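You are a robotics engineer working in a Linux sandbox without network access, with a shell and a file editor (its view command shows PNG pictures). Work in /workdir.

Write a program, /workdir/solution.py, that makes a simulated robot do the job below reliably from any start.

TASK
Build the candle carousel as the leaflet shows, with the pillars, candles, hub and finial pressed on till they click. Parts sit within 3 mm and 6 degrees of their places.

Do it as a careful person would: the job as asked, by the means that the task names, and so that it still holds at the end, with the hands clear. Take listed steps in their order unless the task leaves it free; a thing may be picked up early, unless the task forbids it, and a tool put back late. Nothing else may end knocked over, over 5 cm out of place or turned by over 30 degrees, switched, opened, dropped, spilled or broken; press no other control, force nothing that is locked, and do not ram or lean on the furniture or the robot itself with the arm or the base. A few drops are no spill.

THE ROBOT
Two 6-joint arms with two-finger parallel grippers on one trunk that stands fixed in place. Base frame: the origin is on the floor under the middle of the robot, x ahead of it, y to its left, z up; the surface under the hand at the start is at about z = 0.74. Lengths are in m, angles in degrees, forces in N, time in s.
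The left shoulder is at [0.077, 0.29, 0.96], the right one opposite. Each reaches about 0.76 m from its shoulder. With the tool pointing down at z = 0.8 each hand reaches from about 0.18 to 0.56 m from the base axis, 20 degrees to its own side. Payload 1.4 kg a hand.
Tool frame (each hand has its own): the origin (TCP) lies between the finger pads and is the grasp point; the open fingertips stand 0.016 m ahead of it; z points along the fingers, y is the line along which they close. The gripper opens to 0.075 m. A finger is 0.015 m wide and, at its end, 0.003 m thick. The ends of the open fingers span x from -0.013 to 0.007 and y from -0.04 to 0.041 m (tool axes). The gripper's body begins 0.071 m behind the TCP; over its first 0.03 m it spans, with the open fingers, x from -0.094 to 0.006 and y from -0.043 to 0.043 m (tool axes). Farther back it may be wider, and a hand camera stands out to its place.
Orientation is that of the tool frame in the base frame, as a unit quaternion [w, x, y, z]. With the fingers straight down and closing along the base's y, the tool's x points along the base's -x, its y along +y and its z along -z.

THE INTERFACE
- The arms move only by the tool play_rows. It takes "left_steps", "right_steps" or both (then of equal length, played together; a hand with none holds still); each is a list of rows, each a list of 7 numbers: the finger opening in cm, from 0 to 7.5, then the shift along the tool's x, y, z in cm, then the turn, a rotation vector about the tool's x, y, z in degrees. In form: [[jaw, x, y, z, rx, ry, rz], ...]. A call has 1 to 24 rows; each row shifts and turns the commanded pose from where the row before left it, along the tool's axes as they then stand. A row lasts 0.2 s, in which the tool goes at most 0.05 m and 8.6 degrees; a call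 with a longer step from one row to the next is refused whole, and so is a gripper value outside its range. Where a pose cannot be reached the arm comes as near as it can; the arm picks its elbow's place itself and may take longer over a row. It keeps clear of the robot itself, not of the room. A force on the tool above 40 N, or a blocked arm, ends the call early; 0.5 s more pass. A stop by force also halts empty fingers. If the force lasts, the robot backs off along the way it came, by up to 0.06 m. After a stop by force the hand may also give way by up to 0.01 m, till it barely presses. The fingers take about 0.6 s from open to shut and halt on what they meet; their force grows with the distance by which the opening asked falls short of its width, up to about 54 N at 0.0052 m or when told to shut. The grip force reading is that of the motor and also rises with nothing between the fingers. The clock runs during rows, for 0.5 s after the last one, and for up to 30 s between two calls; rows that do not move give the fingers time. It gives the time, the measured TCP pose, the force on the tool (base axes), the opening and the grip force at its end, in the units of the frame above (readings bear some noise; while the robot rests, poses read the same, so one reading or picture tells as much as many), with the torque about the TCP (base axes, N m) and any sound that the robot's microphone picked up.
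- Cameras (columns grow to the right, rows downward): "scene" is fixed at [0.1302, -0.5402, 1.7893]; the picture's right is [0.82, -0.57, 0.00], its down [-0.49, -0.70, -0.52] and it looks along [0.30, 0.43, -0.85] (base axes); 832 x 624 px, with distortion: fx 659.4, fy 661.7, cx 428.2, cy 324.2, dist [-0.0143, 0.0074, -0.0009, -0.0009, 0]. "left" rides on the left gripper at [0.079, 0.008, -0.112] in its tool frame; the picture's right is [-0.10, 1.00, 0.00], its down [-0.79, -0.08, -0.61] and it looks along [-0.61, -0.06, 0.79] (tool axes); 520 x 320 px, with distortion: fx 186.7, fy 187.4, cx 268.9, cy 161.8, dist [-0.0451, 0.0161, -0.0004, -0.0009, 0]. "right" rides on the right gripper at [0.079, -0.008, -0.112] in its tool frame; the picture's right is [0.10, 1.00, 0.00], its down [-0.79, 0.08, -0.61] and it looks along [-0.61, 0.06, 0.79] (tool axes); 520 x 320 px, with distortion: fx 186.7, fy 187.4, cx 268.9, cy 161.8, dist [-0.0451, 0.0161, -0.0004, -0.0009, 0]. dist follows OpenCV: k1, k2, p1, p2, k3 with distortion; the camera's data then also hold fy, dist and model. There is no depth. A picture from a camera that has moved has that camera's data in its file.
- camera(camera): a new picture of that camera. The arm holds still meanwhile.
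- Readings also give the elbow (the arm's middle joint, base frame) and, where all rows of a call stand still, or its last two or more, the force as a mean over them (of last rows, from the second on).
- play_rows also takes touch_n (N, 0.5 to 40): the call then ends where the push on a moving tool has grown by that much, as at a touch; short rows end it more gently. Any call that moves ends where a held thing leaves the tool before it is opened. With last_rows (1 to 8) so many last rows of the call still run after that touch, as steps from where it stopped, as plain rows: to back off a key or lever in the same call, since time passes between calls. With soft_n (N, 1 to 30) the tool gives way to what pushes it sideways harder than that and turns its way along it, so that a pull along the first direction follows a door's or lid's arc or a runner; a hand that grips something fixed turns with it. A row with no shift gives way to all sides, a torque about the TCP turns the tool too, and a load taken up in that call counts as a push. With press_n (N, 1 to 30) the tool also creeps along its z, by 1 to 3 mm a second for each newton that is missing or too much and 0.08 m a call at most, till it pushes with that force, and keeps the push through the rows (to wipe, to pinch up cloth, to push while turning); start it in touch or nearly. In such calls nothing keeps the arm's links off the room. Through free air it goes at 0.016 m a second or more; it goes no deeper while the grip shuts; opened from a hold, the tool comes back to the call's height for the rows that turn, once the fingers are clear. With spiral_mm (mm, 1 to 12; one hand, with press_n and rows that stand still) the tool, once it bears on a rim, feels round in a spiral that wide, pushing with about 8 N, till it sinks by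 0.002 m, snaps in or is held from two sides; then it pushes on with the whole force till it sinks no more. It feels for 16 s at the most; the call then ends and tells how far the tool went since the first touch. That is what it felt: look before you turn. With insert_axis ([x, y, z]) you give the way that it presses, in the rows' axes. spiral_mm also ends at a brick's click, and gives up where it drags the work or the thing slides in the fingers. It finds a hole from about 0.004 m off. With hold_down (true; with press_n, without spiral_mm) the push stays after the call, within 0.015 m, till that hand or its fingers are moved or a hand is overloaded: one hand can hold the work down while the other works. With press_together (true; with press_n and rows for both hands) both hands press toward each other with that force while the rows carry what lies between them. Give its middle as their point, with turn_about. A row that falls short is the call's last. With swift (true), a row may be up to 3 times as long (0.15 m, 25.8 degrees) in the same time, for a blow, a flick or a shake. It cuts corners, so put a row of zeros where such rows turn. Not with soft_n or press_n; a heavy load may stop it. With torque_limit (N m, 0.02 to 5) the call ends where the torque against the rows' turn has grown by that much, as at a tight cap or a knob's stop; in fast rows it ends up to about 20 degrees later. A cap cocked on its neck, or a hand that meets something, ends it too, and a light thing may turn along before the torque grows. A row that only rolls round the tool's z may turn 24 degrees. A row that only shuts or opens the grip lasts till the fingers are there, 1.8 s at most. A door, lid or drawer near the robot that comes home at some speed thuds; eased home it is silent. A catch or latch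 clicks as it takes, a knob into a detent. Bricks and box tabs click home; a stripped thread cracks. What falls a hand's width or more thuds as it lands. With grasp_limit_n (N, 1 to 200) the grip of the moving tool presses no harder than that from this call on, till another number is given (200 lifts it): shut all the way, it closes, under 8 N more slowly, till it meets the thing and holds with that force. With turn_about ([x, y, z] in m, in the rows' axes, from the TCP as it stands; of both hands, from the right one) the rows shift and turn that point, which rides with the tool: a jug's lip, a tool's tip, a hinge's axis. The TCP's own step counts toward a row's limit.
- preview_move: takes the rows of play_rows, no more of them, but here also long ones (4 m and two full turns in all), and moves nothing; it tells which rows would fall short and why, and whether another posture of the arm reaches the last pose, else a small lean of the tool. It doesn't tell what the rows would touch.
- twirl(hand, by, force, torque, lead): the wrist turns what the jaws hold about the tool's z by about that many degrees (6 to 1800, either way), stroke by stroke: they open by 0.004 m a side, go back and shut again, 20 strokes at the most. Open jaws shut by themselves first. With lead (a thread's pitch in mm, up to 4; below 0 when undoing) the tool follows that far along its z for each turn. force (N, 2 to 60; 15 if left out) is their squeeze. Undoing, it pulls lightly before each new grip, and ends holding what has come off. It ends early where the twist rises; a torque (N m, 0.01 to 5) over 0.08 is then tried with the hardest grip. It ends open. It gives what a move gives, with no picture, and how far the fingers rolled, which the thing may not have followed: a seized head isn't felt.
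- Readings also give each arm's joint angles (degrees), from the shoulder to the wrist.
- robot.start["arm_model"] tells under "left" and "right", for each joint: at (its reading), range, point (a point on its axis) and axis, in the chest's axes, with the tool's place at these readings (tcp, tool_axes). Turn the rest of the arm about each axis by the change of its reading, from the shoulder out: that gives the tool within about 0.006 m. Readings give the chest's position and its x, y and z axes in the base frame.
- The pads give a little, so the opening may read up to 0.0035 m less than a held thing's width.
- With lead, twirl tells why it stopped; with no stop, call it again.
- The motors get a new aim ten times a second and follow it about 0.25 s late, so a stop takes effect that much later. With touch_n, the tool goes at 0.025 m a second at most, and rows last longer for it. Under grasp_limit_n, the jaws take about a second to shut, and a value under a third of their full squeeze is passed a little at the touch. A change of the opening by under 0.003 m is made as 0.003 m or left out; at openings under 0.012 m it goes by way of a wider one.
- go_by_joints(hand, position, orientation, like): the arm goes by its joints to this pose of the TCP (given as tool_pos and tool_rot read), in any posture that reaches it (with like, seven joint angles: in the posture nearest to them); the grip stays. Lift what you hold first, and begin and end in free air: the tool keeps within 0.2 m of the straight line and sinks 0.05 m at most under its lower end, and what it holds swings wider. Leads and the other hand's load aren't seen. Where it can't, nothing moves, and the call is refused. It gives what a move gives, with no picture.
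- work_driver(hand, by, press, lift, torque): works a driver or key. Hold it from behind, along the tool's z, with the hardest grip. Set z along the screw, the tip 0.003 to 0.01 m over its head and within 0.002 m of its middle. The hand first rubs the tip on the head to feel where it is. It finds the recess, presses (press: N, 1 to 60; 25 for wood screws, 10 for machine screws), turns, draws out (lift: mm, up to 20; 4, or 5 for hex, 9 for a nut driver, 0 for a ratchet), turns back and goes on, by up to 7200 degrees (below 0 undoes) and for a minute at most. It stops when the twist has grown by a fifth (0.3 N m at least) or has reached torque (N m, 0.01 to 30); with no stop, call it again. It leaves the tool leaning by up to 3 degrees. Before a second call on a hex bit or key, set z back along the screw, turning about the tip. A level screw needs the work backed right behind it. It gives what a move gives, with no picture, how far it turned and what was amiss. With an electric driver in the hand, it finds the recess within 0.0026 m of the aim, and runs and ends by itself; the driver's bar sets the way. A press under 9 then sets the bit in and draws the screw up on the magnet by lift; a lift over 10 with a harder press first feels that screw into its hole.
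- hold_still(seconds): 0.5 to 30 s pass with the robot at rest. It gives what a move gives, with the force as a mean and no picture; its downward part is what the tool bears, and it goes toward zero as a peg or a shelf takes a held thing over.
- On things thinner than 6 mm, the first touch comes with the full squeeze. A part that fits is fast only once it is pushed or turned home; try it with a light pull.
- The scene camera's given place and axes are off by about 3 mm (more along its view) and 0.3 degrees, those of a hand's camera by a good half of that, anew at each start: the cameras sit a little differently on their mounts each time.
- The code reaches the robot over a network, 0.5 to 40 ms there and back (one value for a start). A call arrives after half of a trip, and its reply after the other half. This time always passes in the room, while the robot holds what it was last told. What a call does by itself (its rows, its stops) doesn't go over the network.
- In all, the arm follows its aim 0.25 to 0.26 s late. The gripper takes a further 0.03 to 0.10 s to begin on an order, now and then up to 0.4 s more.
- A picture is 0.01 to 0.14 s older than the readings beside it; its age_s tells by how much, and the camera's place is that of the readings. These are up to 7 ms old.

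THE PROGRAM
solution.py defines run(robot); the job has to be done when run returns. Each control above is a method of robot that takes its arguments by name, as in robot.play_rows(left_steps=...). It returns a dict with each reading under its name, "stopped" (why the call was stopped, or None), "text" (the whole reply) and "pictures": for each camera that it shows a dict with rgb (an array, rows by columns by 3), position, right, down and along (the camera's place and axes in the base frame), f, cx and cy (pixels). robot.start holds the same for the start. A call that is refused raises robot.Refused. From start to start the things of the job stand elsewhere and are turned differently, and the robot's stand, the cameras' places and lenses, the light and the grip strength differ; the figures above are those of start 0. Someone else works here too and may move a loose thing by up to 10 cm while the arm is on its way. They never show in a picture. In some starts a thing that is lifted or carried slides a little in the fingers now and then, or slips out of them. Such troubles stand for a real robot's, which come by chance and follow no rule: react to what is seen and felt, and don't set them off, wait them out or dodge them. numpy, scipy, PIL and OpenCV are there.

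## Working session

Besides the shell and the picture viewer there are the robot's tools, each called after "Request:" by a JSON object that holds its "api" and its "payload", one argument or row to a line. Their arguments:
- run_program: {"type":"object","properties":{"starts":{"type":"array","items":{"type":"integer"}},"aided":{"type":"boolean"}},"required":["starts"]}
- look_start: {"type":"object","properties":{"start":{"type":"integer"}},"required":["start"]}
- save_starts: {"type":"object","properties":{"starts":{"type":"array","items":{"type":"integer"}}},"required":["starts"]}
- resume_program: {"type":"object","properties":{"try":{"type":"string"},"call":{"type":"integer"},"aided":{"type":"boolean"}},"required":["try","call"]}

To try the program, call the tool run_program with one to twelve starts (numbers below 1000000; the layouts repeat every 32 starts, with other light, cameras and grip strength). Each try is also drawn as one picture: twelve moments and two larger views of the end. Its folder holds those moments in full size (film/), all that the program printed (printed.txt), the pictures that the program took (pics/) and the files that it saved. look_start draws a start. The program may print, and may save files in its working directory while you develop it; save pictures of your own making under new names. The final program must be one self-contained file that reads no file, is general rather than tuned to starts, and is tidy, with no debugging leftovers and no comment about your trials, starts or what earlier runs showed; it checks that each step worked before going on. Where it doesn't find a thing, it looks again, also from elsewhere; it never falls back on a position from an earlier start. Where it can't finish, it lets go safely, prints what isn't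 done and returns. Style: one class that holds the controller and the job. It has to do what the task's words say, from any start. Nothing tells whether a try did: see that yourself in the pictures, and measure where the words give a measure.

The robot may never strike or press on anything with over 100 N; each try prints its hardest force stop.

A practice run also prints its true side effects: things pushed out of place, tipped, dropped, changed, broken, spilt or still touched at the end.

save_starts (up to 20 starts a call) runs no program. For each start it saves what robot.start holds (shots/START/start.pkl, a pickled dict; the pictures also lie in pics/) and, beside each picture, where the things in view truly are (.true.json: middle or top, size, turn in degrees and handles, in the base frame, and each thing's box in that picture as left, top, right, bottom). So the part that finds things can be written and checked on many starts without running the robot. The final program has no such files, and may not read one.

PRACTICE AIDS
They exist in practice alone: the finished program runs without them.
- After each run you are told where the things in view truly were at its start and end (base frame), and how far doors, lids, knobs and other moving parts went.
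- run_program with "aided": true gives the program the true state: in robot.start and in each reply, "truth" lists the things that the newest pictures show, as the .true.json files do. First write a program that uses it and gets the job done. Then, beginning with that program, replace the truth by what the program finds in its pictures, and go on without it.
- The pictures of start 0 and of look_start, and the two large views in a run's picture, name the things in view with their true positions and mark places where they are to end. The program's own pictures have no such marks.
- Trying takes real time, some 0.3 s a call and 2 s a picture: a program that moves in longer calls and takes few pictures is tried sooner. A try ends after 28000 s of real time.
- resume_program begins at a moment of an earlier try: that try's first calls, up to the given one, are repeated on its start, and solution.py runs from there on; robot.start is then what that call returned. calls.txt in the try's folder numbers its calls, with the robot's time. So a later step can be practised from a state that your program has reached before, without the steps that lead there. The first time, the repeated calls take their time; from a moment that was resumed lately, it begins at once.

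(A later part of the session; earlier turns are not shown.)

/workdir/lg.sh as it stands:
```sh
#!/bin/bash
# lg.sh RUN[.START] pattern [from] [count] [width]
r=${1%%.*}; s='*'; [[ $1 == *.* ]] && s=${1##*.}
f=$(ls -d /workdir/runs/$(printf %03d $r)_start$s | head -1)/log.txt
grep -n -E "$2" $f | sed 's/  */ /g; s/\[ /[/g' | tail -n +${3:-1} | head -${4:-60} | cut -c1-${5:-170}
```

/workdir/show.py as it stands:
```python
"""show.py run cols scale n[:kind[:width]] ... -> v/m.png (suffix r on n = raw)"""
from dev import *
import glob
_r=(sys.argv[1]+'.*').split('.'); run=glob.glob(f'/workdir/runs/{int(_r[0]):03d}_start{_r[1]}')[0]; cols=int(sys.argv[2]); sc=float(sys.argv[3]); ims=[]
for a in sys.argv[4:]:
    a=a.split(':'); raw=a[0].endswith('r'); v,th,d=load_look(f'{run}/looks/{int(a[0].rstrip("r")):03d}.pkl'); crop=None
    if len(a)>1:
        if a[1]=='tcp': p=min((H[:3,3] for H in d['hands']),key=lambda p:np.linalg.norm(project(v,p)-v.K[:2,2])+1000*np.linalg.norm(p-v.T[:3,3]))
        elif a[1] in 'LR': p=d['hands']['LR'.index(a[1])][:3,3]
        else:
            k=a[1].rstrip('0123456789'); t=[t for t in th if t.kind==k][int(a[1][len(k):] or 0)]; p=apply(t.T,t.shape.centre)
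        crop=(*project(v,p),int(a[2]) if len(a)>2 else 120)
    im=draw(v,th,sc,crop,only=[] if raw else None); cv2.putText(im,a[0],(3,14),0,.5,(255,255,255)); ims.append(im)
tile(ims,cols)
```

```bash
cd /workdir && ./lg.sh 72.238 'MOVE|TROUBLE|RELEASED|heard|shut|GONE|SLID|SEARCH' 0 150 220
```

```text
39:[37] shut 9.8 0.0 [-1.8 -0.2 -0.9]
42:[39] SLID? 8 0.00/0 0.26/20
47:[54] SLID? 25 0.00/0 0.32/20
51:[56] SLID? 48 0.00/0 0.21/12
54:[63] RELEASED vane 0.41/179 [4.4 -6.2 -1.3] tilt 1.5
178:[140] MOVE vane left cost 10.3 from [382.5 192.9 756.9] to ('table', array([295.3, 50. , 752.3])) grip [7. 0. 5.4] [-0.4 0.1 -0.9] askew turns 0.075 [-0.1 -1. -0.1]
195:[167] TROUBLE the vane lies otherwise than expected
220:[167] MOVE vane left cost 13.5 from [382.8 179.3 752.5] to ('table', array([295.3, 50. , 752.3])) grip [22. 0. 5.4] [-0.3 0.2 -0.9] askew turns 0.026 [0.6 -0.7 -0.4]
238:[211] shut 0.0 0.0 [-3.1 -2.2 5.9]
239:[213] TROUBLE the jaws missed the vane
252:[213] MOVE vane left cost 10.1 from [375.7 190.9 759.8] to ('table', array([295.3, 50. , 752.3])) grip [7. 0. 5.4] [0. 0.1 -1. ] askew turns 0.075 [0. -1. -0.1]
274:[260] shut 9.0 0.0 [-1.4 1.7 4.5]
287:[271] RELEASED vane 0.75/173 [2.6 1.2 -0.5] tilt 2.4
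313:[271] MOVE turntable right cost 0.7 from [305.1 -417. 740.7] to ('base', array([441.8, 11.1, 744.3])) grip [0. 0. 100.] [-0.5 0. -0.9] [0. 1. 0.]
319:[297] shut 14.2 14.2 [-0.3 -0. -0.6]
335:[324] RELEASED turntable 0.92/154 [-0.1 -0.1 -0.4] tilt 0.1
349:[324] MOVE tree right cost 0.8 from [447.9 -450.2 739.9] to ('turntable', array([409.3, 0.7, 768.1])) grip [0. 0. 37.] [0.8 0. -0.6] [0. 1. 0.]
356:[341] shut 20.3 22.0 [-0.9 0.2 -0.5]
369:[362] RELEASED tree 0.76/78 [0. -0. 0.7] tilt 0.0
377:[362] MOVE tree right cost 1.7 from [580.7 -205.6 739.5] to ('turntable', array([467.2, -11.7, 768.8])) grip [0. 0. 37.] [-0.6 0. -0.8] [0. 1. 0.]
381:[379] shut 20.5 22.0 [0.4 0. 0.1]
401:[406] RELEASED tree 0.59/68 [-0. -0. 1.2] tilt 0.1
409:[406] MOVE tree right cost 1.7 from [521.9 -217.4 739.4] to ('turntable', array([450. , 44. , 768.7])) grip [0. 0. 24.] [-0.3 0. -0.9] [0. 1. 0.]
413:[425] shut 24.5 24.0 [0.2 0.5 -0.3]
425:[452] RELEASED tree 1.00/52 [0. 0. 1.9] tilt 0.3
430:[452] MOVE pillar right cost 1.1 from [427.7 -293.2 749.5] to ('base', array([514.2, 2. , 746.6])) grip [0. 0. 85.] [0.6 0. -0.8] [0. 1. 0.]
435:[475] shut 15.6 15.8 [0. 0.2 -0.1]
454:[527] play r 22 {'firm': True} at [513.4 1. 833.2] w 15.6 heard: snap
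457:[530] RELEASED pillar 0.76/200 [-0. -0.1 -0.1] tilt 0.0
465:[530] MOVE pillar left cost 0.5 from [457.9 -193.6 749.1] to ('base', array([413.6, 78.7, 746.8])) grip [0. 0. 85.] [0.8 0. -0.6] [0. 1. 0.]
479:[547] TROUBLE the pillar lies otherwise than expected
493:[547] MOVE pillar right cost 0.5 from [442.9 -243.5 749.2] to ('base', array([413.5, 78.6, 746.8])) grip [0. 0. 85.] [0.6 0. -0.8] [0. 1. 0.]
499:[572] shut 15.6 15.8 [0.8 -0.2 -0.7]
510:[604] play r 22 {'firm': True} at [413. 77.8 832.8] w 15.6 heard: snap
513:[606] RELEASED pillar 0.69/220 [-0. -0.1 0. ] tilt 0.1
519:[606] MOVE pillar right cost 0.4 from [457.9 -194. 748.8] to ('base', array([397.9, -47. , 747.2])) grip [0. 0. 85.] [0.8 0. -0.6] [0. 1. 0.]
524:[620] shut 15.6 15.8 [-0.1 0.3 -0.8]
534:[646] play r 18 {'firm': True} at [396.9 -48.3 831.7] w 15.6 heard: snap
537:[648] RELEASED pillar 0.68/170 [-0.1 -0.1 -0.3] tilt 0.0
544:[648] MOVE candle left cost 0.9 from [375.5 -277.4 745.4] to ('base', array([501.6, 89.7, 759.2])) grip [0. 0. 45.] [0.8 0. -0.6] [0. 1. 0.]
557:[666] TROUBLE the candle lies otherwise than expected
565:[666] MOVE candle left cost 0.7 from [405.3 -177.9 745.2] to ('base', array([501.5, 89.7, 759.1])) grip [0. 0. 45.] [0.6 0. -0.8] [0. 1. 0.]
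580:[673] TROUBLE the candle lies otherwise than expected
594:[673] MOVE candle left cost 1.1 from [375.1 -277.4 745.6] to ('base', array([501.3, 89.6, 759.1])) grip [0. 0. 57.] [0.8 0. -0.6] [0. 1. 0.]
608:[682] TROUBLE the candle lies otherwise than expected
617:[682] MOVE candle right cost 2.5 from [392. -199.1 760.7] to ('base', array([480.3, -79.2, 759.5])) grip [0. 0. 57.] [0.9 0. -0.5] [0. 1. 0.]
626:[699] TROUBLE the candle lies otherwise than expected
631:[699] MOVE candle left cost 1.2 from [375.3 -277.5 745.5] to ('base', array([501.2, 89.7, 759. ])) grip [0. 0. 45.] [0.8 0. -0.6] [0. 1. 0.]
647:[715] TROUBLE the candle lies otherwise than expected
657:[715] MOVE candle left cost 0.7 from [405.3 -177.9 745. ] to ('base', array([501.2, 89.6, 758.9])) grip [0. 0. 45.] [0.6 0. -0.8] [0. 1. 0.]
672:[723] TROUBLE the candle lies otherwise than expected
680:[723] MOVE candle left cost 1.1 from [375.2 -277.5 745.5] to ('base', array([501.2, 89.6, 758.9])) grip [0. 0. 45.] [0.8 0. -0.6] [0. 1. 0.]
690:[732] TROUBLE the candle lies otherwise than expected
698:[732] SEARCH candle [429.2 -244.2 740. ] right
713:[762] play r 1 {'firm': True, 'grasp_limit_n': 200} at [513.9 -0.8 831.1] w 15.6 heard: pop
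714:[762] shut 15.6 15.8 [0.4 0.5 -1.5]
716:[768] play r 22 {'firm': True} at [515.2 -1.6 831.7] w 15.6 heard: snap
719:[770] RELEASED pillar 0.82/212 [0. -0. -0.5] tilt 0.0
742:[791] play l 5 at [409.3 83.5 826.9] w 31.9 heard: pop
744:[795] shut 0.0 15.8 [0.8 -0.7 1.1]
745:[798] TROUBLE the jaws missed the pillar
764:[817] shut 15.6 15.8 [0.5 0.8 1. ]
766:[822] play r 22 {'firm': True} at [395. -47.2 832.9] w 15.6 heard: snap
769:[825] RELEASED pillar 0.72/174 [-0. -0.1 -0.4] tilt 0.1
778:[836] shut 15.6 15.8 [0.1 0.3 -0.2]
784:[854] RELEASED pillar 0.84/210 [-0. -0.1 -0.4] tilt 0.0
808:[883] shut 0.0 15.8 [-0.8 0.3 0.3]
809:[885] TROUBLE the jaws missed the pillar
830:[905] shut 15.6 15.8 [-0.1 0.2 -0.8]
837:[921] RELEASED pillar 0.75/156 [-0. -0.1 -0.3] tilt 0.1
847:[938] shut 15.6 15.8 [-0.2 1.7 0.8]
849:[943] play r 22 {'firm': True} at [513.5 0.9 833.8] w 15.6 heard: pop
851:[949] play r 23 {'firm': True} at [513.5 0.6 833.6] w 15.6 heard: snap
854:[951] RELEASED pillar 0.75/196 [-0. -0. -0.4] tilt 0.0
880:[974] shut 0.0 15.8 [0.6 0.2 -1.3]
881:[976] TROUBLE the jaws missed the pillar
900:[998] shut 15.6 15.8 [0.1 -0.9 0.1]
903:[1008] play r 23 {'firm': True} at [395.8 -50.9 831.7] w 15.6 heard: pop
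905:[1013] play r 23 {'firm': True} at [396.1 -51.1 831.9] w 15.6 heard: snap
908:[1016] RELEASED pillar 0.82/157 [-0.1 -0.1 -0.2] tilt 0.1
919:[1031] shut 15.6 15.8 [-0.1 0.7 -0.2]
923:[1046] play r 23 {'firm': True} at [515.1 -1.9 832.8] w 15.6 heard: pop
925:[1047] play r 1 {'firm': True} at [515. -1. 832.9] w 29.6 heard: snap
927:[1049] RELEASED pillar 0.75/211 [0. -0. -0.4] tilt 0.0
948:[1073] shut 0.0 15.8 [1. -0.6 -0.3]
949:[1075] TROUBLE the jaws missed the pillar
965:[1099] shut 15.6 15.8 [-0.3 0.5 -0.9]
968:[1110] play r 23 {'firm': True} at [395.6 -49.5 831.2] w 15.6 heard: pop
970:[1116] play r 23 {'firm': True} at [395.7 -49.6 831.2] w 15.6 heard: snap
973:[1119] RELEASED pillar 0.81/165 [-0.1 -0.1 -0.1] tilt 0.1
986:[1166] play r 1 {'firm': True, 'grasp_limit_n': 200} at [514.1 -0.9 832.2] w 15.6 heard: pop
987:[1166] shut 15.6 15.8 [0.1 0.8 -0.5]
989:[1171] play r 22 {'firm': True} at [514.6 -1.3 832. ] w 15.6 heard: snap
992:[1174] RELEASED pillar 0.73/212 [-0. -0.1 -0.3] tilt 0.0
1003:[1205] shut 15.6 15.8 [0. -0.4 -0.4]
1005:[1211] play r 22 {'firm': True} at [410. 77. 831.6] w 15.6 heard: snap
1008:[1214] RELEASED pillar 0.73/221 [-0. -0. -0.1] tilt 0.0
1015:[1214] MOVE candle left cost 0.8 from [390. -227.5 746. ] to ('base', array([501.2, 89.1, 759.4])) grip [0. 0. 45.] [0.8 0. -0.6] [0. 1. 0.]
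1037:[1278] TROUBLE the candle lies otherwise than expected
1046:[1278] MOVE candle left cost 0.9 from [390. -227.5 746. ] to ('base', array([501.1, 89.1, 759.3])) grip [0. 0. 45.] [0.8 0. -0.6] [0. 1. 0.]
1062:[1317] shut 12.4 13.8 [-0. 0.1 1.1]
1069:[1354] TROUBLE the candle sticks in the rack
1082:[1354] MOVE candle left cost 0.9 from [389.8 -227.6 746.1] to ('base', array([501. , 89. , 759.3])) grip [0. 0. 45.] [0.6 0. -0.8] [0. 1. 0.]
1095:[1365] TROUBLE the candle lies otherwise than expected
1101:[1365] MOVE candle right cost 5.0 from [438.7 -232.6 777.4] to ('base', array([480.3, -79.8, 759.2])) grip [0. 0. 45.] [-0.8 0. -0.6] [0. 1. 0.]
1102:[1403] TROUBLE the right arm has met something
1111:[1403] MOVE candle left cost 0.8 from [367.8 -267.8 746. ] to ('base', array([501. , 89. , 759.2])) grip [0. 0. 45.] [0.8 0. -0.6] [0. 1. 0.]
1129:[1435] shut 12.7 13.8 [0.5 0.3 1. ]
1136:[1475] TROUBLE the candle sticks in the rack
1149:[1475] MOVE candle right cost 1.3 from [379.6 -252.6 768.2] to ('base', array([480.3, -79.8, 759.1])) grip [0. 0. 45.] [0.3 0. -0.9] [0. 1. 0.]
1162:[1511] shut 12.7 13.8 [-0.8 0.3 -1.1]
1172:[1546] play r 21 {'firm': True} at [477.2 -79.2 806.1] w 12.6 heard: snap
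1175:[1548] RELEASED candle 0.90/58 [-0. -0. -0.4] tilt 0.1
1181:[1548] MOVE candle left cost 1.1 from [369. -268. 745.9] to ('base', array([501.2, 89.1, 759.5])) grip [0. 0. 57.] [0.8 0. -0.6] [0. 1. 0.]
1200:[1582] shut 12.7 13.8 [-0.7 0.6 -1. ]
1207:[1616] TROUBLE the candle sticks in the rack
1216:[1616] MOVE candle left cost 0.8 from [357.2 -300.2 752.2] to ('base', array([501.1, 89.1, 759.4])) grip [0. 0. 45.] [0.8 0. -0.6] [0. 1. 0.]
1233:[1638] shut 12.6 13.8 [0.4 -0.6 0.8]
1240:[1675] TROUBLE the candle sticks in the rack
1249:[1675] MOVE candle left cost 1.1 from [356.7 -299.8 751.7] to ('base', array([501. , 89.2, 759.4])) grip [0. 0. 45.] [0.9 0. -0.5] [0. 1. 0.]
1258:[1681] TROUBLE the candle lies otherwise than expected
1266:[1681] MOVE candle left cost 4.3 from [384.5 -222.6 768.2] to ('base', array([501. , 89.1, 759.3])) grip [0. 0. 45.] [-0.6 0. -0.8] [0. 1. 0.]
1276:[1688] TROUBLE the candle lies otherwise than expected
```

```bash
cd /workdir && cat dev.py; grep -n "LOOK.*left" runs/072_start238/log.txt | head -40 | cut -c1-220
```

```text
"""development helpers: logging subclass, overlays"""
import sys,os,time,pickle; sys.path.insert(0,'/workdir')
from job import *
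np.set_printoptions(precision=1,suppress=True,linewidth=190)
def draw(view,things,scale=2,crop=None,only=None,col=(0,255,255)):
    im=cv2.resize(np.clip(view.image[...,::-1],0,255).astype(np.uint8),None,fx=scale,fy=scale,interpolation=cv2.INTER_CUBIC)
    eye=view.T[:3,3]; solids=[(t.shape,t.T) for t in things]
    for t,(sh,T) in zip(things,solids):
        if only is not None and t not in only: continue
        p,_=outline_points(sh,apply(inv(T),eye)); p=apply(T,p)
        uv=project(view,p); ok=in_picture(view,uv)
        if not ok.any(): continue
        p=p[ok];uv=uv[ok]
        dep=cast(solids,eye,unit(p-eye))[0]
        for u in uv[dep>np.linalg.norm(p-eye,axis=1)-1e-3]:
            x,y=np.round((u+0.5)*scale-0.5).astype(int); im[y:y+1+(scale>4),x:x+1+(scale>4)]=col
    if crop is not None:
        x,y,w=crop; pad=int(w*scale)+2
        im=cv2.copyMakeBorder(im,pad,pad,pad,pad,0); x0=int((np.clip(x,0,view.image.shape[1])-w/2)*scale)+pad;y0=int((np.clip(y,0,view.image.shape[0])-w/2)*scale)+pad
        im=im[y0:y0+int(w*scale),x0:x0+int(w*scale)]
    return im
def tile(ims,cols,out='/workdir/v/m.png'):
    h=max(i.shape[0] for i in ims);w=max(i.shape[1] for i in ims);rows=(len(ims)+cols-1)//cols
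    M=np.zeros((rows*h,cols*w,3),np.uint8)
    for k,i in enumerate(ims): M[k//cols*h:k//cols*h+i.shape[0],k%cols*w:k%cols*w+i.shape[1]]=i
    cv2.imwrite(out,M)
def extra(r):
    std=('t:','left_','right_','chest','left joints','right joints')
    return ' | '.join(l for l in r['text'].split('\n') if l and not l.startswith(std) and (not l.startswith('stops so') or r['stopped']))
def mm(d): return np.r_[d[:3]/MM,d[3:]/DEG]
class Counted:
    def __init__(s,r): s.r=r; s.calls=0; s.start=r.start; s.Refused=r.Refused; s.spent=0
    def __getattr__(s,n):
        f=getattr(s.r,n)
        def g(*a,**k):
            s.calls+=1; t=time.time()
            try:
                s.last=f(*a,**k); return s.last
            finally: s.spent+=time.time()-t
        return g
class _P(pickle.Pickler):
    def persistent_id(s,o):
        if isinstance(o,Shape):
            for k,v in _shapes().items():
                if v is o: return k
class _U(pickle.Unpickler):
    def persistent_load(s,k): return _shapes()[k]
def _shapes(): return {**SHAPES,'f0':FINGER_SHAPES[0],'f1':FINGER_SHAPES[1],'palm':PALM_SHAPE,'trunk':TRUNK_SHAPE}
class Halt(Exception): pass
MAXTROUBLE,MAXREAL,STOPAT=36,3600,()
class Dev(Carousel):
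    def checkpoint(s,name):
        d={k:v for k,v in s.__dict__.items() if k not in('robot','f','last','survey','tried')}; d['tried']=[]; d['calls']=s.robot.calls
        _P(open(f'{name}.ck','wb')).dump(d); s.p('CHECKPOINT',name,'call',s.robot.calls,'real %.0f robot %.0f'%(time.time()-s.t0,s.robot.spent))
    @classmethod
    def restore(c,robot,path):
        s=c.__new__(c); s.__dict__.update(_U(open(path,'rb')).load()); s.robot=Counted(robot); s.robot.calls=s.calls; s.troubles=0; s.__dict__.setdefault('setbacks',0)
        if 'pressings' not in s.__dict__:
            s.pressings={t:(.1 if t.kind=='pillar' else 1.5) for t in s.kit if t.seat}
            for k,(h,ps,dp,f) in SEATS.items():
                for p,at in zip(s.seats[k],ps): p.at,p.depth,p.force=at,dp,f; p.__dict__.pop('clicks',None)
        s.__dict__.setdefault('snaps',s.__dict__.get('clicks',0)); s.__dict__.setdefault('pops',0); s.__dict__.setdefault('served',set()); s.__dict__.setdefault('patience',15)
        for a in s.arms: a.force=np.zeros(3); a.__dict__.setdefault('sure',True)
        if not any(t.kind=='trunk' for t in s.robot_parts): s.robot_parts.append(Frame(pose(),None,'trunk',TRUNK_SHAPE))
        s.__dict__.setdefault('casts',dict.fromkeys(('scene','left','right'),np.array([115.,130,106])))
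        for k,v in dict(rates={},surveyed=True,inspected=False,time=0,restless=set(),homes=set(),attempt=pose(),failures=[]).items(): s.__dict__.setdefault(k,v)
        for k,(h,ps,dp,f) in SEATS.items():
            for p,at in zip(s.seats[k],ps): p.at,p.depth,p.force=at,dp,f
        s.f=open('log.txt','w'); s.t0=time.time(); os.makedirs('looks',exist_ok=True)
        seen=set()
        def walk(o):
            if id(o) in seen: return
            seen.add(id(o))
            if isinstance(o,Frame) and len(o.rows): o.error=s.state[o.rows[0]:o.rows[-1]+1]
            if isinstance(o,(list,tuple,set)): [walk(x) for x in o]
            elif isinstance(o,dict): [walk(x) for x in list(o.values())+list(o)]
            elif hasattr(o,'__dataclass_fields__') and not isinstance(o,Shape): [walk(x) for x in vars(o).values()]
        walk([v for k,v in s.__dict__.items() if k not in('robot','f')])
        if int(os.path.basename(os.path.dirname(path))[:3])<27:
            for a in s.arms:
                for j in ((0,5) if a.name=='left' else (4,)):
                    k=a.hand.rows[j]; s.state[k]*=-1; s.covariance[k]*=-1; s.covariance[:,k]*=-1
                a.hand.basis=error_basis(a,a.joints)
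        return s
    verbose=True
    def __init__(s,robot):
        s.f=open('log.txt','w'); s.n=0; s.t0=time.time(); s.t=0; os.makedirs('looks',exist_ok=True)
        super().__init__(Counted(robot))
    def note(s,*a):
        if a[0]=='STEP':
            s.f.write('\n'); s.checkpoint('c%d'%s.robot.calls); s.tried=[]
        s.p('  ',*a)
        s.troubles=getattr(s,'troubles',0)+(a[0] in('TROUBLE','REPRESS'))
        if s.troubles>MAXTROUBLE or time.time()-s.t0>MAXREAL or a[0]=='STEP' and a[1] in STOPAT or os.path.exists('/workdir/STOP'): raise Halt(a)
    def p(s,*a): print(f'[{s.t:.0f}]',*a,file=s.f,flush=True)
    def play(s,arm,targets,**o):
        try: ok=super().play(arm,targets,**o); r=s.robot.last
        except Trouble:
            r=s.robot.last; s.p('HELD UP',r['stopped'],extra(r),arm.hand.T[:3,3]/MM,r[arm.name+'_ft_force']); raise
        s.t=r['t']; s.last=r
        pickle.dump((arm.name,arm.foot,arm.command,arm.hand.anchor,arm.hand.T,r[arm.name+'_ft_force'],r[arm.name+'_ft_torque'],r['t'],bool(o)),open('plays.pkl','ab'))
        if s.verbose or extra(r): s.p(' play',arm.name[0],len(targets),o or '','at',arm.hand.T[:3,3]/MM,'w',round(arm.opening/MM,1),extra(r)[:200])
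        return ok
    def rate(s,arm,tools,jaw,solids,place=None,own=(),ease=0,rise=HOVER):
        c=super().rate(arm,tools,jaw,solids,place,own,ease,rise)
        if tools.ndim==2 and ease>=1 and np.isinf(c):
            both=np.stack([tools,backed(tools),raised(tools,rise)]); q=joints_for(arm,both)[0]; ce,ra=body_balls(arm,q,hand_balls(jaw))
            s.p('WHY lowest %.1f'%(((tools[2,:3]@HAND_BALLS[:,:3].T+tools[2,3]-HAND_BALLS[:,3]).min()-TABLE_Z)/MM),'slack',joints_for(arm,both)[1]/DEG,joints_for(arm,reading_for(arm,both))[1]/DEG,'table',clearance(ce,ra,[],0.5)/MM,[(np.round(T[:3,3],3).tolist(),(clearance(ce,ra,[(sh,T)],0.5)/MM).round(1).tolist()) for sh,T in solids if (clearance(ce,ra,[(sh,T)],0.5)<np.minimum(clearance(ce,ra,[],0.5)-1e-4,3*MM)).any()],tools[:3,3]/MM,tools[:3,2].round(2).tolist(),tools[:3,1].round(2).tolist())
        return c
    def picture(s,arm=None):
        v=super().picture(arm); s.n+=1; v.cache['n']=s.n; return v
    def snap(s,v,tag=''):
        th=s.things+s.robot_parts
        pickle.dump(dict(image=np.clip(v.image,0,255).astype(np.uint8),K=v.K,dist=v.dist,T=v.T,tag=tag,things=[(t.kind,t.T) for t in th],hands=[a.hand.T for a in s.arms]),open(f'looks/{v.cache["n"]:03d}.pkl','wb'))
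    def align(s,v):
        arm=next((a for a in s.arms if a.camera is v.camera),None); before=arm.hand.T if arm else s.scene.T; t=time.time()
        super().align(v); f=v.cache['found']
        s.p('LOOK',v.cache['n'],arm.name if arm else 'scene','moved',mm(gap(before,arm.hand.T if arm else s.scene.T)),'%.2fs'%(time.time()-t),' '.join('%s %.2f/%d'%(o.thing.kind[:4],*agreement([o])) for o in f if len(o.points)>15 and (agreement([o])[0]<.55 or arm and o.thing is arm.load)))
        s.snap(v); return v
def load_look(path):
    d=pickle.load(open(path,'rb')); v=View(d['image'].astype(np.float32),d['K'],d['dist'],Frame(d['T'])); th=[];k=0
    for kind,T in d['things']:
        sh=FINGER_SHAPES[k%2] if kind=='finger' else PALM_SHAPE if kind=='palm' else TRUNK_SHAPE if kind=='trunk' else SHAPES[kind]; k+=kind=='finger'
        th.append(Frame(T,None,kind,sh))
    return v,th,d
33:[0] LOOK 3 left moved [ -1.9 -18.6  -4.4   2.7   0.3   2.2] 2.57s base 0.04/278 tray 0.31/329 rack 0.40/188 yoke 0.05/47 turn 0.06/53 bloc 0.11/95 pill 0.07/51 pill 0.50/117 cand 0.13/27 vane 0.00/49 vane 0.12/57 vane
34:[14] LOOK 4 left moved [-4.3  4.8 -1.7 -0.1  0.6  0.2] 1.97s vane 0.00/37
40:[39] LOOK 5 left moved [ 0.  0.  0.  0. -0. -0.] 1.08s vane 0.05/139 vane 0.00/34
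45:[54] LOOK 7 left moved [12.3  2.5 -5.5 -3.3 -0.9  0.1] 1.28s leaf 0.05/46 base 0.23/226 tray 0.28/297 rack 0.26/107 yoke 0.24/37 bloc 0.03/24 pill 0.25/45 pill 0.31/52 cand 0.02/21 cand 0.48/21 vane 0.32/44 vane 0.32/
49:[56] LOOK 9 left moved [ 0.2  0.9 -1.6 -0.2  0.4  0.1] 1.87s leaf 0.19/26 base 0.21/247 tray 0.25/320 rack 0.14/83 yoke 0.23/42 bloc 0.09/23 pill 0.08/16 pill 0.35/54 pill 0.32/57 cand 0.01/20 cand 0.43/21 vane 0.45/4
53:[63] LOOK 11 left moved [ 0.6 -0.1 -0.9 -0.1  0.  -0.2] 2.63s leaf 0.19/58 base 0.27/224 tray 0.29/292 rack 0.14/106 yoke 0.22/43 bloc 0.08/26 pill 0.00/17 pill 0.31/45 pill 0.36/60 cand 0.00/20 cand 0.36/22 vane 0.32
90:[82] LOOK 15 left moved [-6.7  1.6 -4.1 -0.   1.1  0.3] 2.23s turn 0.02/99 vane 0.01/72 fini 0.03/32 leaf 0.51/211 base 0.02/330 tray 0.40/241 rack 0.09/124 bloc 0.09/51 pill 0.07/64 vane 0.00/61 vane 0.11/46 yoke 0.0
115:[96] LOOK 16 left moved [-4.9  3.8 -3.   0.  -0.5  0. ] 0.39s hub 0.06/86 tray 0.18/152
119:[103] LOOK 17 left moved [-1.4 -2.  -0.9 -0.5  1.2  0.3] 1.27s vane 0.18/66 vane 0.03/60 vane 0.01/72 tray 0.26/304 fing 0.46/103
129:[109] LOOK 18 left moved [-0.7 -6.6  0.8 -1.2  0.5 -0. ] 2.01s tree 0.05/19 base 0.37/194
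179:[167] LOOK 25 left moved [-1.   1.2 -1.8  1.8  0.2 -0.3] 2.27s rack 0.43/55 leaf 0.01/159 vane 0.09/110 fini 0.04/27 tray 0.01/242 hub 0.07/224 vane 0.01/137 base 0.12/180
193:[167] LOOK 25 left moved [ 0.7 -1.8 -2.3  0.1  1.4 -0.4] 1.05s pill 0.00/16 base 0.17/180 tray 0.09/277 hub 0.06/224
221:[197] LOOK 28 left moved [-0.1  1.8  1.1  0.6  0.2 -0.3] 1.30s vane 0.01/89 turn 0.40/86 leaf 0.42/82 base 0.16/182 tray 0.27/260 cand 0.21/16 vane 0.00/61 fini 0.11/33
236:[203] LOOK 29 left moved [ 0.3  0.4  0.4  0.  -0.1  0.4] 0.99s pill 0.44/32 cand 0.55/22 vane 0.45/144 base 0.12/145 tray 0.01/208 turn 0.45/115 bloc 0.40/17 fini 0.10/37 fing 0.50/111
253:[240] LOOK 32 left moved [ 0.4  0.5  1.   0.4 -0.1 -0.2] 0.76s base 0.00/116 tray 0.21/221 hub 0.04/243 vane 0.00/104 vane 0.05/149
262:[240] LOOK 32 left moved [-0.1  0.1  0.1  0.1 -0.   0. ] 1.28s base 0.01/117 tray 0.18/268 hub 0.04/242
263:[245] LOOK 33 left moved [ 0.4  0.3  1.7 -0.2 -0.3  0.2] 1.55s base 0.02/287 tray 0.21/228 hub 0.03/208 vane 0.51/82
272:[250] LOOK 34 left moved [-0.4  0.6  1.   0.   0.1 -0.2] 1.10s tree 0.08/24 vane 0.29/93 base 0.31/83 tray 0.07/199 hub 0.07/232
275:[262] LOOK 35 left moved [ 0.1  0.1  0.1  0.5  0.1 -0.3] 0.32s yoke 0.02/30 tree 0.03/30 vane 0.23/114 base 0.12/202 tray 0.23/171 hub 0.05/270 vane 0.77/153 vane 0.03/23
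277:[265] LOOK 36 left moved [ 2.6  3.   3.5  1.  -1.   0.6] 1.09s yoke 0.08/89 tree 0.05/40 tree 0.00/44 rack 0.00/16 vane 0.93/164
286:[271] LOOK 38 left moved [ 0.3 -0.   0.1 -0.1 -0.3 -0. ] 1.56s yoke 0.06/105 tree 0.05/42 tree 0.01/46 rack 0.00/34 pill 0.10/64 base 0.03/566
466:[547] LOOK 84 left moved [-0.9  0.3  1.4  0.1 -0.8 -0.2] 0.51s cand 0.07/85 bloc 0.28/68 rack 0.02/167 yoke 0.09/142 cand 0.03/64 cand 0.33/55 pill 0.04/102 pill 0.06/57
545:[666] LOOK 102 left moved [-0.2 -0.3 -0.   0.2 -0.9 -0.1] 1.40s rack 0.00/219 bloc 0.27/132 yoke 0.09/123 cand 0.30/53 cand 0.05/77 cand 0.06/87
566:[673] LOOK 104 left moved [ 2.7  0.2 -0.   0.3 -0.5  0.4] 0.41s base 0.04/74 pill 0.08/44 rack 0.07/343 yoke 0.20/137 bloc 0.31/81 cand 0.06/53 cand 0.00/66
578:[673] LOOK 104 left moved [ 0.   0.   0.1 -0.   0.   0. ] 1.33s pill 0.08/45 base 0.04/73 rack 0.07/364 yoke 0.23/143
595:[682] LOOK 106 left moved [ 1.6  0.2 -0.1  0.1 -0.5  0.1] 0.26s rack 0.08/211 yoke 0.15/242 bloc 0.31/77 cand 0.18/65 cand 0.00/83
606:[682] LOOK 106 left moved [ 0.  -0.  -0.1 -0.  -0.   0. ] 0.39s rack 0.07/222 bloc 0.24/100 cand 0.51/74 cand 0.52/56
632:[715] LOOK 110 left moved [ 0.2  0.1  0.2  0.4 -1.   0. ] 1.05s base 0.10/75 rack 0.02/240 bloc 0.07/158 yoke 0.14/92 cand 0.05/58 cand 0.09/58 cand 0.03/60
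645:[715] LOOK 110 left moved [-0.  0. -0. -0. -0.  0.] 1.76s base 0.12/76 rack 0.01/273 bloc 0.07/144 cand 0.55/64
658:[723] LOOK 112 left moved [-0.7 -0.1  0.2  0.1 -0.6  0. ] 1.19s pill 0.08/156 base 0.02/163 rack 0.01/343 bloc 0.20/139 cand 0.08/66 yoke 0.10/94 cand 0.09/66
670:[723] LOOK 112 left moved [-0.  0. -0. -0. -0.  0.] 0.93s pill 0.09/156 base 0.02/163 rack 0.01/357 yoke 0.13/99 bloc 0.23/124 cand 0.54/48
681:[732] LOOK 114 left moved [ 2.   0.2 -0.5  0.3 -0.3  0.2] 1.02s rack 0.07/222 yoke 0.26/261 bloc 0.53/69 cand 0.03/105 cand 0.17/48
689:[732] LOOK 114 left moved [ 0.5  0.1  0.2  0.1  0.1 -0.1] 1.12s rack 0.09/233 bloc 0.53/68 cand 0.18/49
726:[784] LOOK 122 left moved [ 0.4  0.7 -3.1 -0.2  0.8  0.7] 2.50s tree 0.04/63 turn 0.14/120 tree 0.03/20 pill 0.10/21 tree 0.00/20 fini 0.02/20 pill 0.08/119 pill 0.13/95 vane 0.00/16 vane 0.02/68 base 0.04/331 rack 0
743:[791] LOOK 123 left moved [ 0.6  0.9  1.5 -0.4  0.4 -0.1] 1.50s tree 0.10/70 turn 0.14/119 tree 0.01/16 pill 0.15/21 tree 0.00/17 pill 0.06/129 pill 0.16/96 bloc 0.36/36 base 0.06/350 tray 0.32/86 yoke 0.16/74
790:[867] LOOK 133 left moved [ 0.7  0.2 -0.2 -0.8  0.6  0.3] 1.99s tree 0.04/71 turn 0.10/120 tree 0.05/27 tree 0.05/38 pill 0.10/133 pill 0.03/100 bloc 0.04/26 base 0.03/268 tray 0.48/151 yoke 0.07/103 vane 0.00/89 rac
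807:[877] LOOK 134 left moved [ 0.6  0.1 -0.8  0.2 -0.2 -0.3] 1.06s tree 0.13/78 turn 0.12/128 tree 0.05/22 tree 0.11/38 pill 0.07/121 pill 0.09/95 base 0.04/287 tray 0.33/143 rack 0.08/171
863:[965] LOOK 144 left moved [-0.7  1.1 -3.5 -0.2  0.7  0.3] 2.44s tree 0.15/61 turn 0.06/130 pill 0.04/37 tree 0.11/29 pill 0.08/109 pill 0.08/63 fini 0.40/78 base 0.05/363 tray 0.36/21 yoke 0.25/54 cand 0.00/30 vane 0
879:[972] LOOK 145 left moved [-0.5  0.5  0.9 -0.4  0.2 -0. ] 1.51s tree 0.22/68 turn 0.05/134 pill 0.00/31 tree 0.04/37 pill 0.05/128 pill 0.12/55 bloc 0.45/20 base 0.05/369 fini 0.39/74
935:[1063] LOOK 155 left moved [ 0.3  1.1 -0.5  0.  -0.2  0.6] 1.31s tree 0.07/75 turn 0.11/173 tree 0.00/19 pill 0.32/39 tree 0.04/66 pill 0.08/132 pill 0.06/116 vane 0.16/66 base 0.04/238 tray 0.37/241 yoke 0.34/142 va
```

```bash
cd /workdir && export OMP_NUM_THREADS=1 && sed -n 1,60p runs/072_start238/log.txt | cut -c1-200; python3 show.py 72.238 2 1.7 3 15 84 102 2>&1 | tail -3; grep -n "ARM_SPREAD\|^SLACK\|^SAG" src/*.py; grep -n "def error_basis" -A22 src/*.py
```

```text
[0] CHECKPOINT c0 call 0 real 0 robot 0
[0]    STEP survey
[0] LOOK 1 scene moved [0. 0. 0. 0. 0. 0.] 0.01s 
[0]    SIGHT leaflet 0.89 new [692.2  34.1 741. ] False 
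[0]    SIGHT base 0.91 new [441.7  11.2 740. ] False 
[0]    SIGHT tray 0.78 new [431.9 281.7 740. ] False 
[0]    SIGHT rack 0.97 new [ 390.2 -227.2  740. ] False 
[0]    SIGHT yoke 1.23 new [ 609.6 -347.1  740. ] False 
[0]    SIGHT turntable 1.11 new [ 305.2 -416.6  741.4] False 
[0]    SIGHT block 1.05 new [ 356.1 -390.6  740. ] False 
[0]    SIGHT pillar 0.93 new [ 458.  -193.4  750. ] True 
[0]    SIGHT pillar 0.92 new [ 427.8 -292.9  750. ] True 
[0]    SIGHT pillar 0.85 new [ 442.9 -243.2  750. ] True 
[0]    SIGHT candle 0.86 new [ 405.2 -177.5  746. ] True 
[0]    SIGHT candle 0.81 new [ 390.2 -227.2  746. ] True 
[0]    SIGHT candle 0.75 new [ 375.1 -277.   746. ] True 
[0]    SIGHT vane 1.20 new [506.9 280.3 764.3] True 
[0]    SIGHT vane 1.20 new [505.3 205.4 764.3] True 
[0]    SIGHT vane 1.24 new [771.7 376.6 751.6] False 
[0]    SIGHT vane 1.21 new [536.2 434.2 752.6] False 
[0]    SIGHT vane 1.09 new [398.8 357.3 756.3] False 
[0]    SIGHT vane 0.98 new [381.1 191.9 759.8] False 
[0]    SIGHT tree 1.13 new [ 447.9 -450.2  740. ] False 
[0]    SIGHT tree 1.06 new [ 580.8 -205.4  740. ] False 
[0]    SIGHT tree 1.03 new [ 521.9 -216.9  740. ] False 
[0]    SIGHT finial 0.97 new [263.7   4.3 747.8] False 
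[0]    pick vane [ 6.3 29.1  0.   0.   0.  13.5] 3 71 74
[0]    pick vane [0. 0. 0. 0. 0. 0.] 3 0 61
[0]    pick vane [0. 0. 0. 0. 0. 0.] 3 0 56
[0]    pick vane [0. 0. 0. 0. 0. 0.] 3 0 38
[0]    CATCH [725.2 521.  751.5] rate 2.1 cost 3.0 due 35.4 left [-0.6  0.6 -0.5] [-0.4 -0.8 -0.5]
[0] LOOK 3 left moved [ -1.9 -18.6  -4.4   2.7   0.3   2.2] 2.57s base 0.04/278 tray 0.31/329 rack 0.40/188 yoke 0.05/47 turn 0.06/53 bloc 0.11/95 pill 0.07/51 pill 0.50/117 cand 0.13/27 vane 0.00/49 
[14] LOOK 4 left moved [-4.3  4.8 -1.7 -0.1  0.6  0.2] 1.97s vane 0.00/37
[14]    DOUBT vane 0.00/37 -0.01 0.02 [536.2 434.2 752.6]
[14]    caught up [ -2.6 -11.6   0.6] [749.7 483.2 752.1] lead 7.6
[14]    repinch 2.7 [ 0.5 -0.5 -0.1]
[36]    gentle 10.6
[37]    shut 9.8 0.0 [-1.8 -0.2 -0.9]
[39] LOOK 5 left moved [ 0.  0.  0.  0. -0. -0.] 1.08s vane 0.05/139 vane 0.00/34
[39]    load 0.05/139
[39]    SLID? 8 0.00/0 0.26/20
[43] LOOK 6 scene moved [ 0.7 -0.5  0.1  0.   0.   0. ] 4.68s vane 0.19/37
[43]    SIGHT hub 1.15 new [262.8 250.7 740.1] False 
[54] LOOK 7 left moved [12.3  2.5 -5.5 -3.3 -0.9  0.1] 1.28s leaf 0.05/46 base 0.23/226 tray 0.28/297 rack 0.26/107 yoke 0.24/37 bloc 0.03/24 pill 0.25/45 pill 0.31/52 cand 0.02/21 cand 0.48/21 vane 0
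[54]    load 0.18/142
[54]    SLID? 25 0.00/0 0.32/20
[54] LOOK 8 scene moved [ 0.6 -0.5  0.1  0.   0.   0. ] 2.19s vane 0.45/18
[56] LOOK 9 left moved [ 0.2  0.9 -1.6 -0.2  0.4  0.1] 1.87s leaf 0.19/26 base 0.21/247 tray 0.25/320 rack 0.14/83 yoke 0.23/42 bloc 0.09/23 pill 0.08/16 pill 0.35/54 pill 0.32/57 cand 0.01/20 cand 0.
[56]    load 0.29/166
[56]    SLID? 48 0.00/0 0.21/12
[56] LOOK 10 scene moved [ 0.3 -0.4 -0.2  0.   0.   0. ] 3.55s vane 0.36/21
[63] LOOK 11 left moved [ 0.6 -0.1 -0.9 -0.1  0.  -0.2] 2.63s leaf 0.19/58 base 0.27/224 tray 0.29/292 rack 0.14/106 yoke 0.22/43 bloc 0.08/26 pill 0.00/17 pill 0.31/45 pill 0.36/60 cand 0.00/20 cand 
[63]    RELEASED vane 0.41/179 [ 4.4 -6.2 -1.3] tilt 1.5
[63]    DOUBT leaflet 0.19/58 0.02 0.06 [691.4  34.  742.1]
[63]    DOUBT base 0.27/224 0.48 1.00 [441.7  11.  740. ]
[63]    DOUBT tray 0.29/292 0.69 0.91 [432.  281.7 740. ]
[63]    DOUBT rack 0.14/106 0.12 0.63 [ 390.1 -227.2  740. ]
[63]    DOUBT yoke 0.22/43 -0.20 0.73 [ 609.3 -346.9  740. ]
[63]    DOUBT block 0.08/26 -0.00 0.03 [ 356.  -390.5  740. ]
src/a2_kinematics.py:55:SAG = np.array([0, 0, 0.5, 1.0]) * DEG                      # per N m, joints 2 to 5
src/a2_kinematics.py:56:SLACK = np.r_[[0.7 * MM] * 3, [0.25 * DEG] * 3]
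src/a2_kinematics.py:57:ARM_SPREAD = np.r_[np.array([1, 1, 1, 2.5, 2.5, 2.5]) * DEG, np.array([0.15, 0.2, 1, 1.5]) * DEG,
src/f_control.py:108:        hand = self.track(Frame(reading), ARM_SPREAD)
src/a2_kinematics.py:61:def error_basis(arm, q):
src/a2_kinematics.py-62-    """How each of the errors above nudges the tool at these joint angles."""
src/a2_kinematics.py-63-    points, axes, T = linkage(arm, q)
src/a2_kinematics.py-64-    tcp, R = T[..., :3, 3], T[..., :3, :3]
src/a2_kinematics.py-65-    jacobian = np.concatenate([np.cross(axes, tcp[..., None, :] - points), axes], -1).swapaxes(-1, -2)
src/a2_kinematics.py-66-    centres = np.concatenate([points[..., :5, :], (tcp - R @ [0.044, 0, 0.1])[..., None, :]], -2)
src/a2_kinematics.py-67-    torque = sum((np.cross(centres[..., at, None, :] - points, -9.81 * mass * Z) * axes).sum(-1) * (np.arange(6) < at)
src/a2_kinematics.py-68-                 for at, mass in LINK_MASSES)
src/a2_kinematics.py-69-    tool, foot, same = (np.tile(np.eye(6), q.shape[:-1] + (1, 1)) for _ in range(3))
src/a2_kinematics.py-70-    tool[..., :3, :3] = tool[..., 3:, 3:] = R
src/a2_kinematics.py-71-    foot[..., :3, 3:] = -skew(tcp - arm.foot)
src/a2_kinematics.py-72-    return np.concatenate([jacobian, (jacobian * torque[..., None, :])[..., 1:5], tool, foot, same], -1)
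src/a2_kinematics.py-73-
src/a2_kinematics.py-74-
src/a2_kinematics.py-75-def reading_for(arm, T):
src/a2_kinematics.py-76-    """What the arm reads when its tool truly has the poses T."""
src/a2_kinematics.py-77-    reading = T
src/a2_kinematics.py-78-    for _ in range(2):
src/a2_kinematics.py-79-        reading = nudged(T, -error_basis(arm, joints_for(arm, reading)[0]) @ arm.hand.error)
src/a2_kinematics.py-80-    return reading
src/a2_kinematics.py-81-
src/a2_kinematics.py-82-
src/a2_kinematics.py-83-GIVE = np.array([0.75, 0.75, 0.75, 6.3, 6.3, 6.3]) * DEG     # of the soft joints, per N m
```

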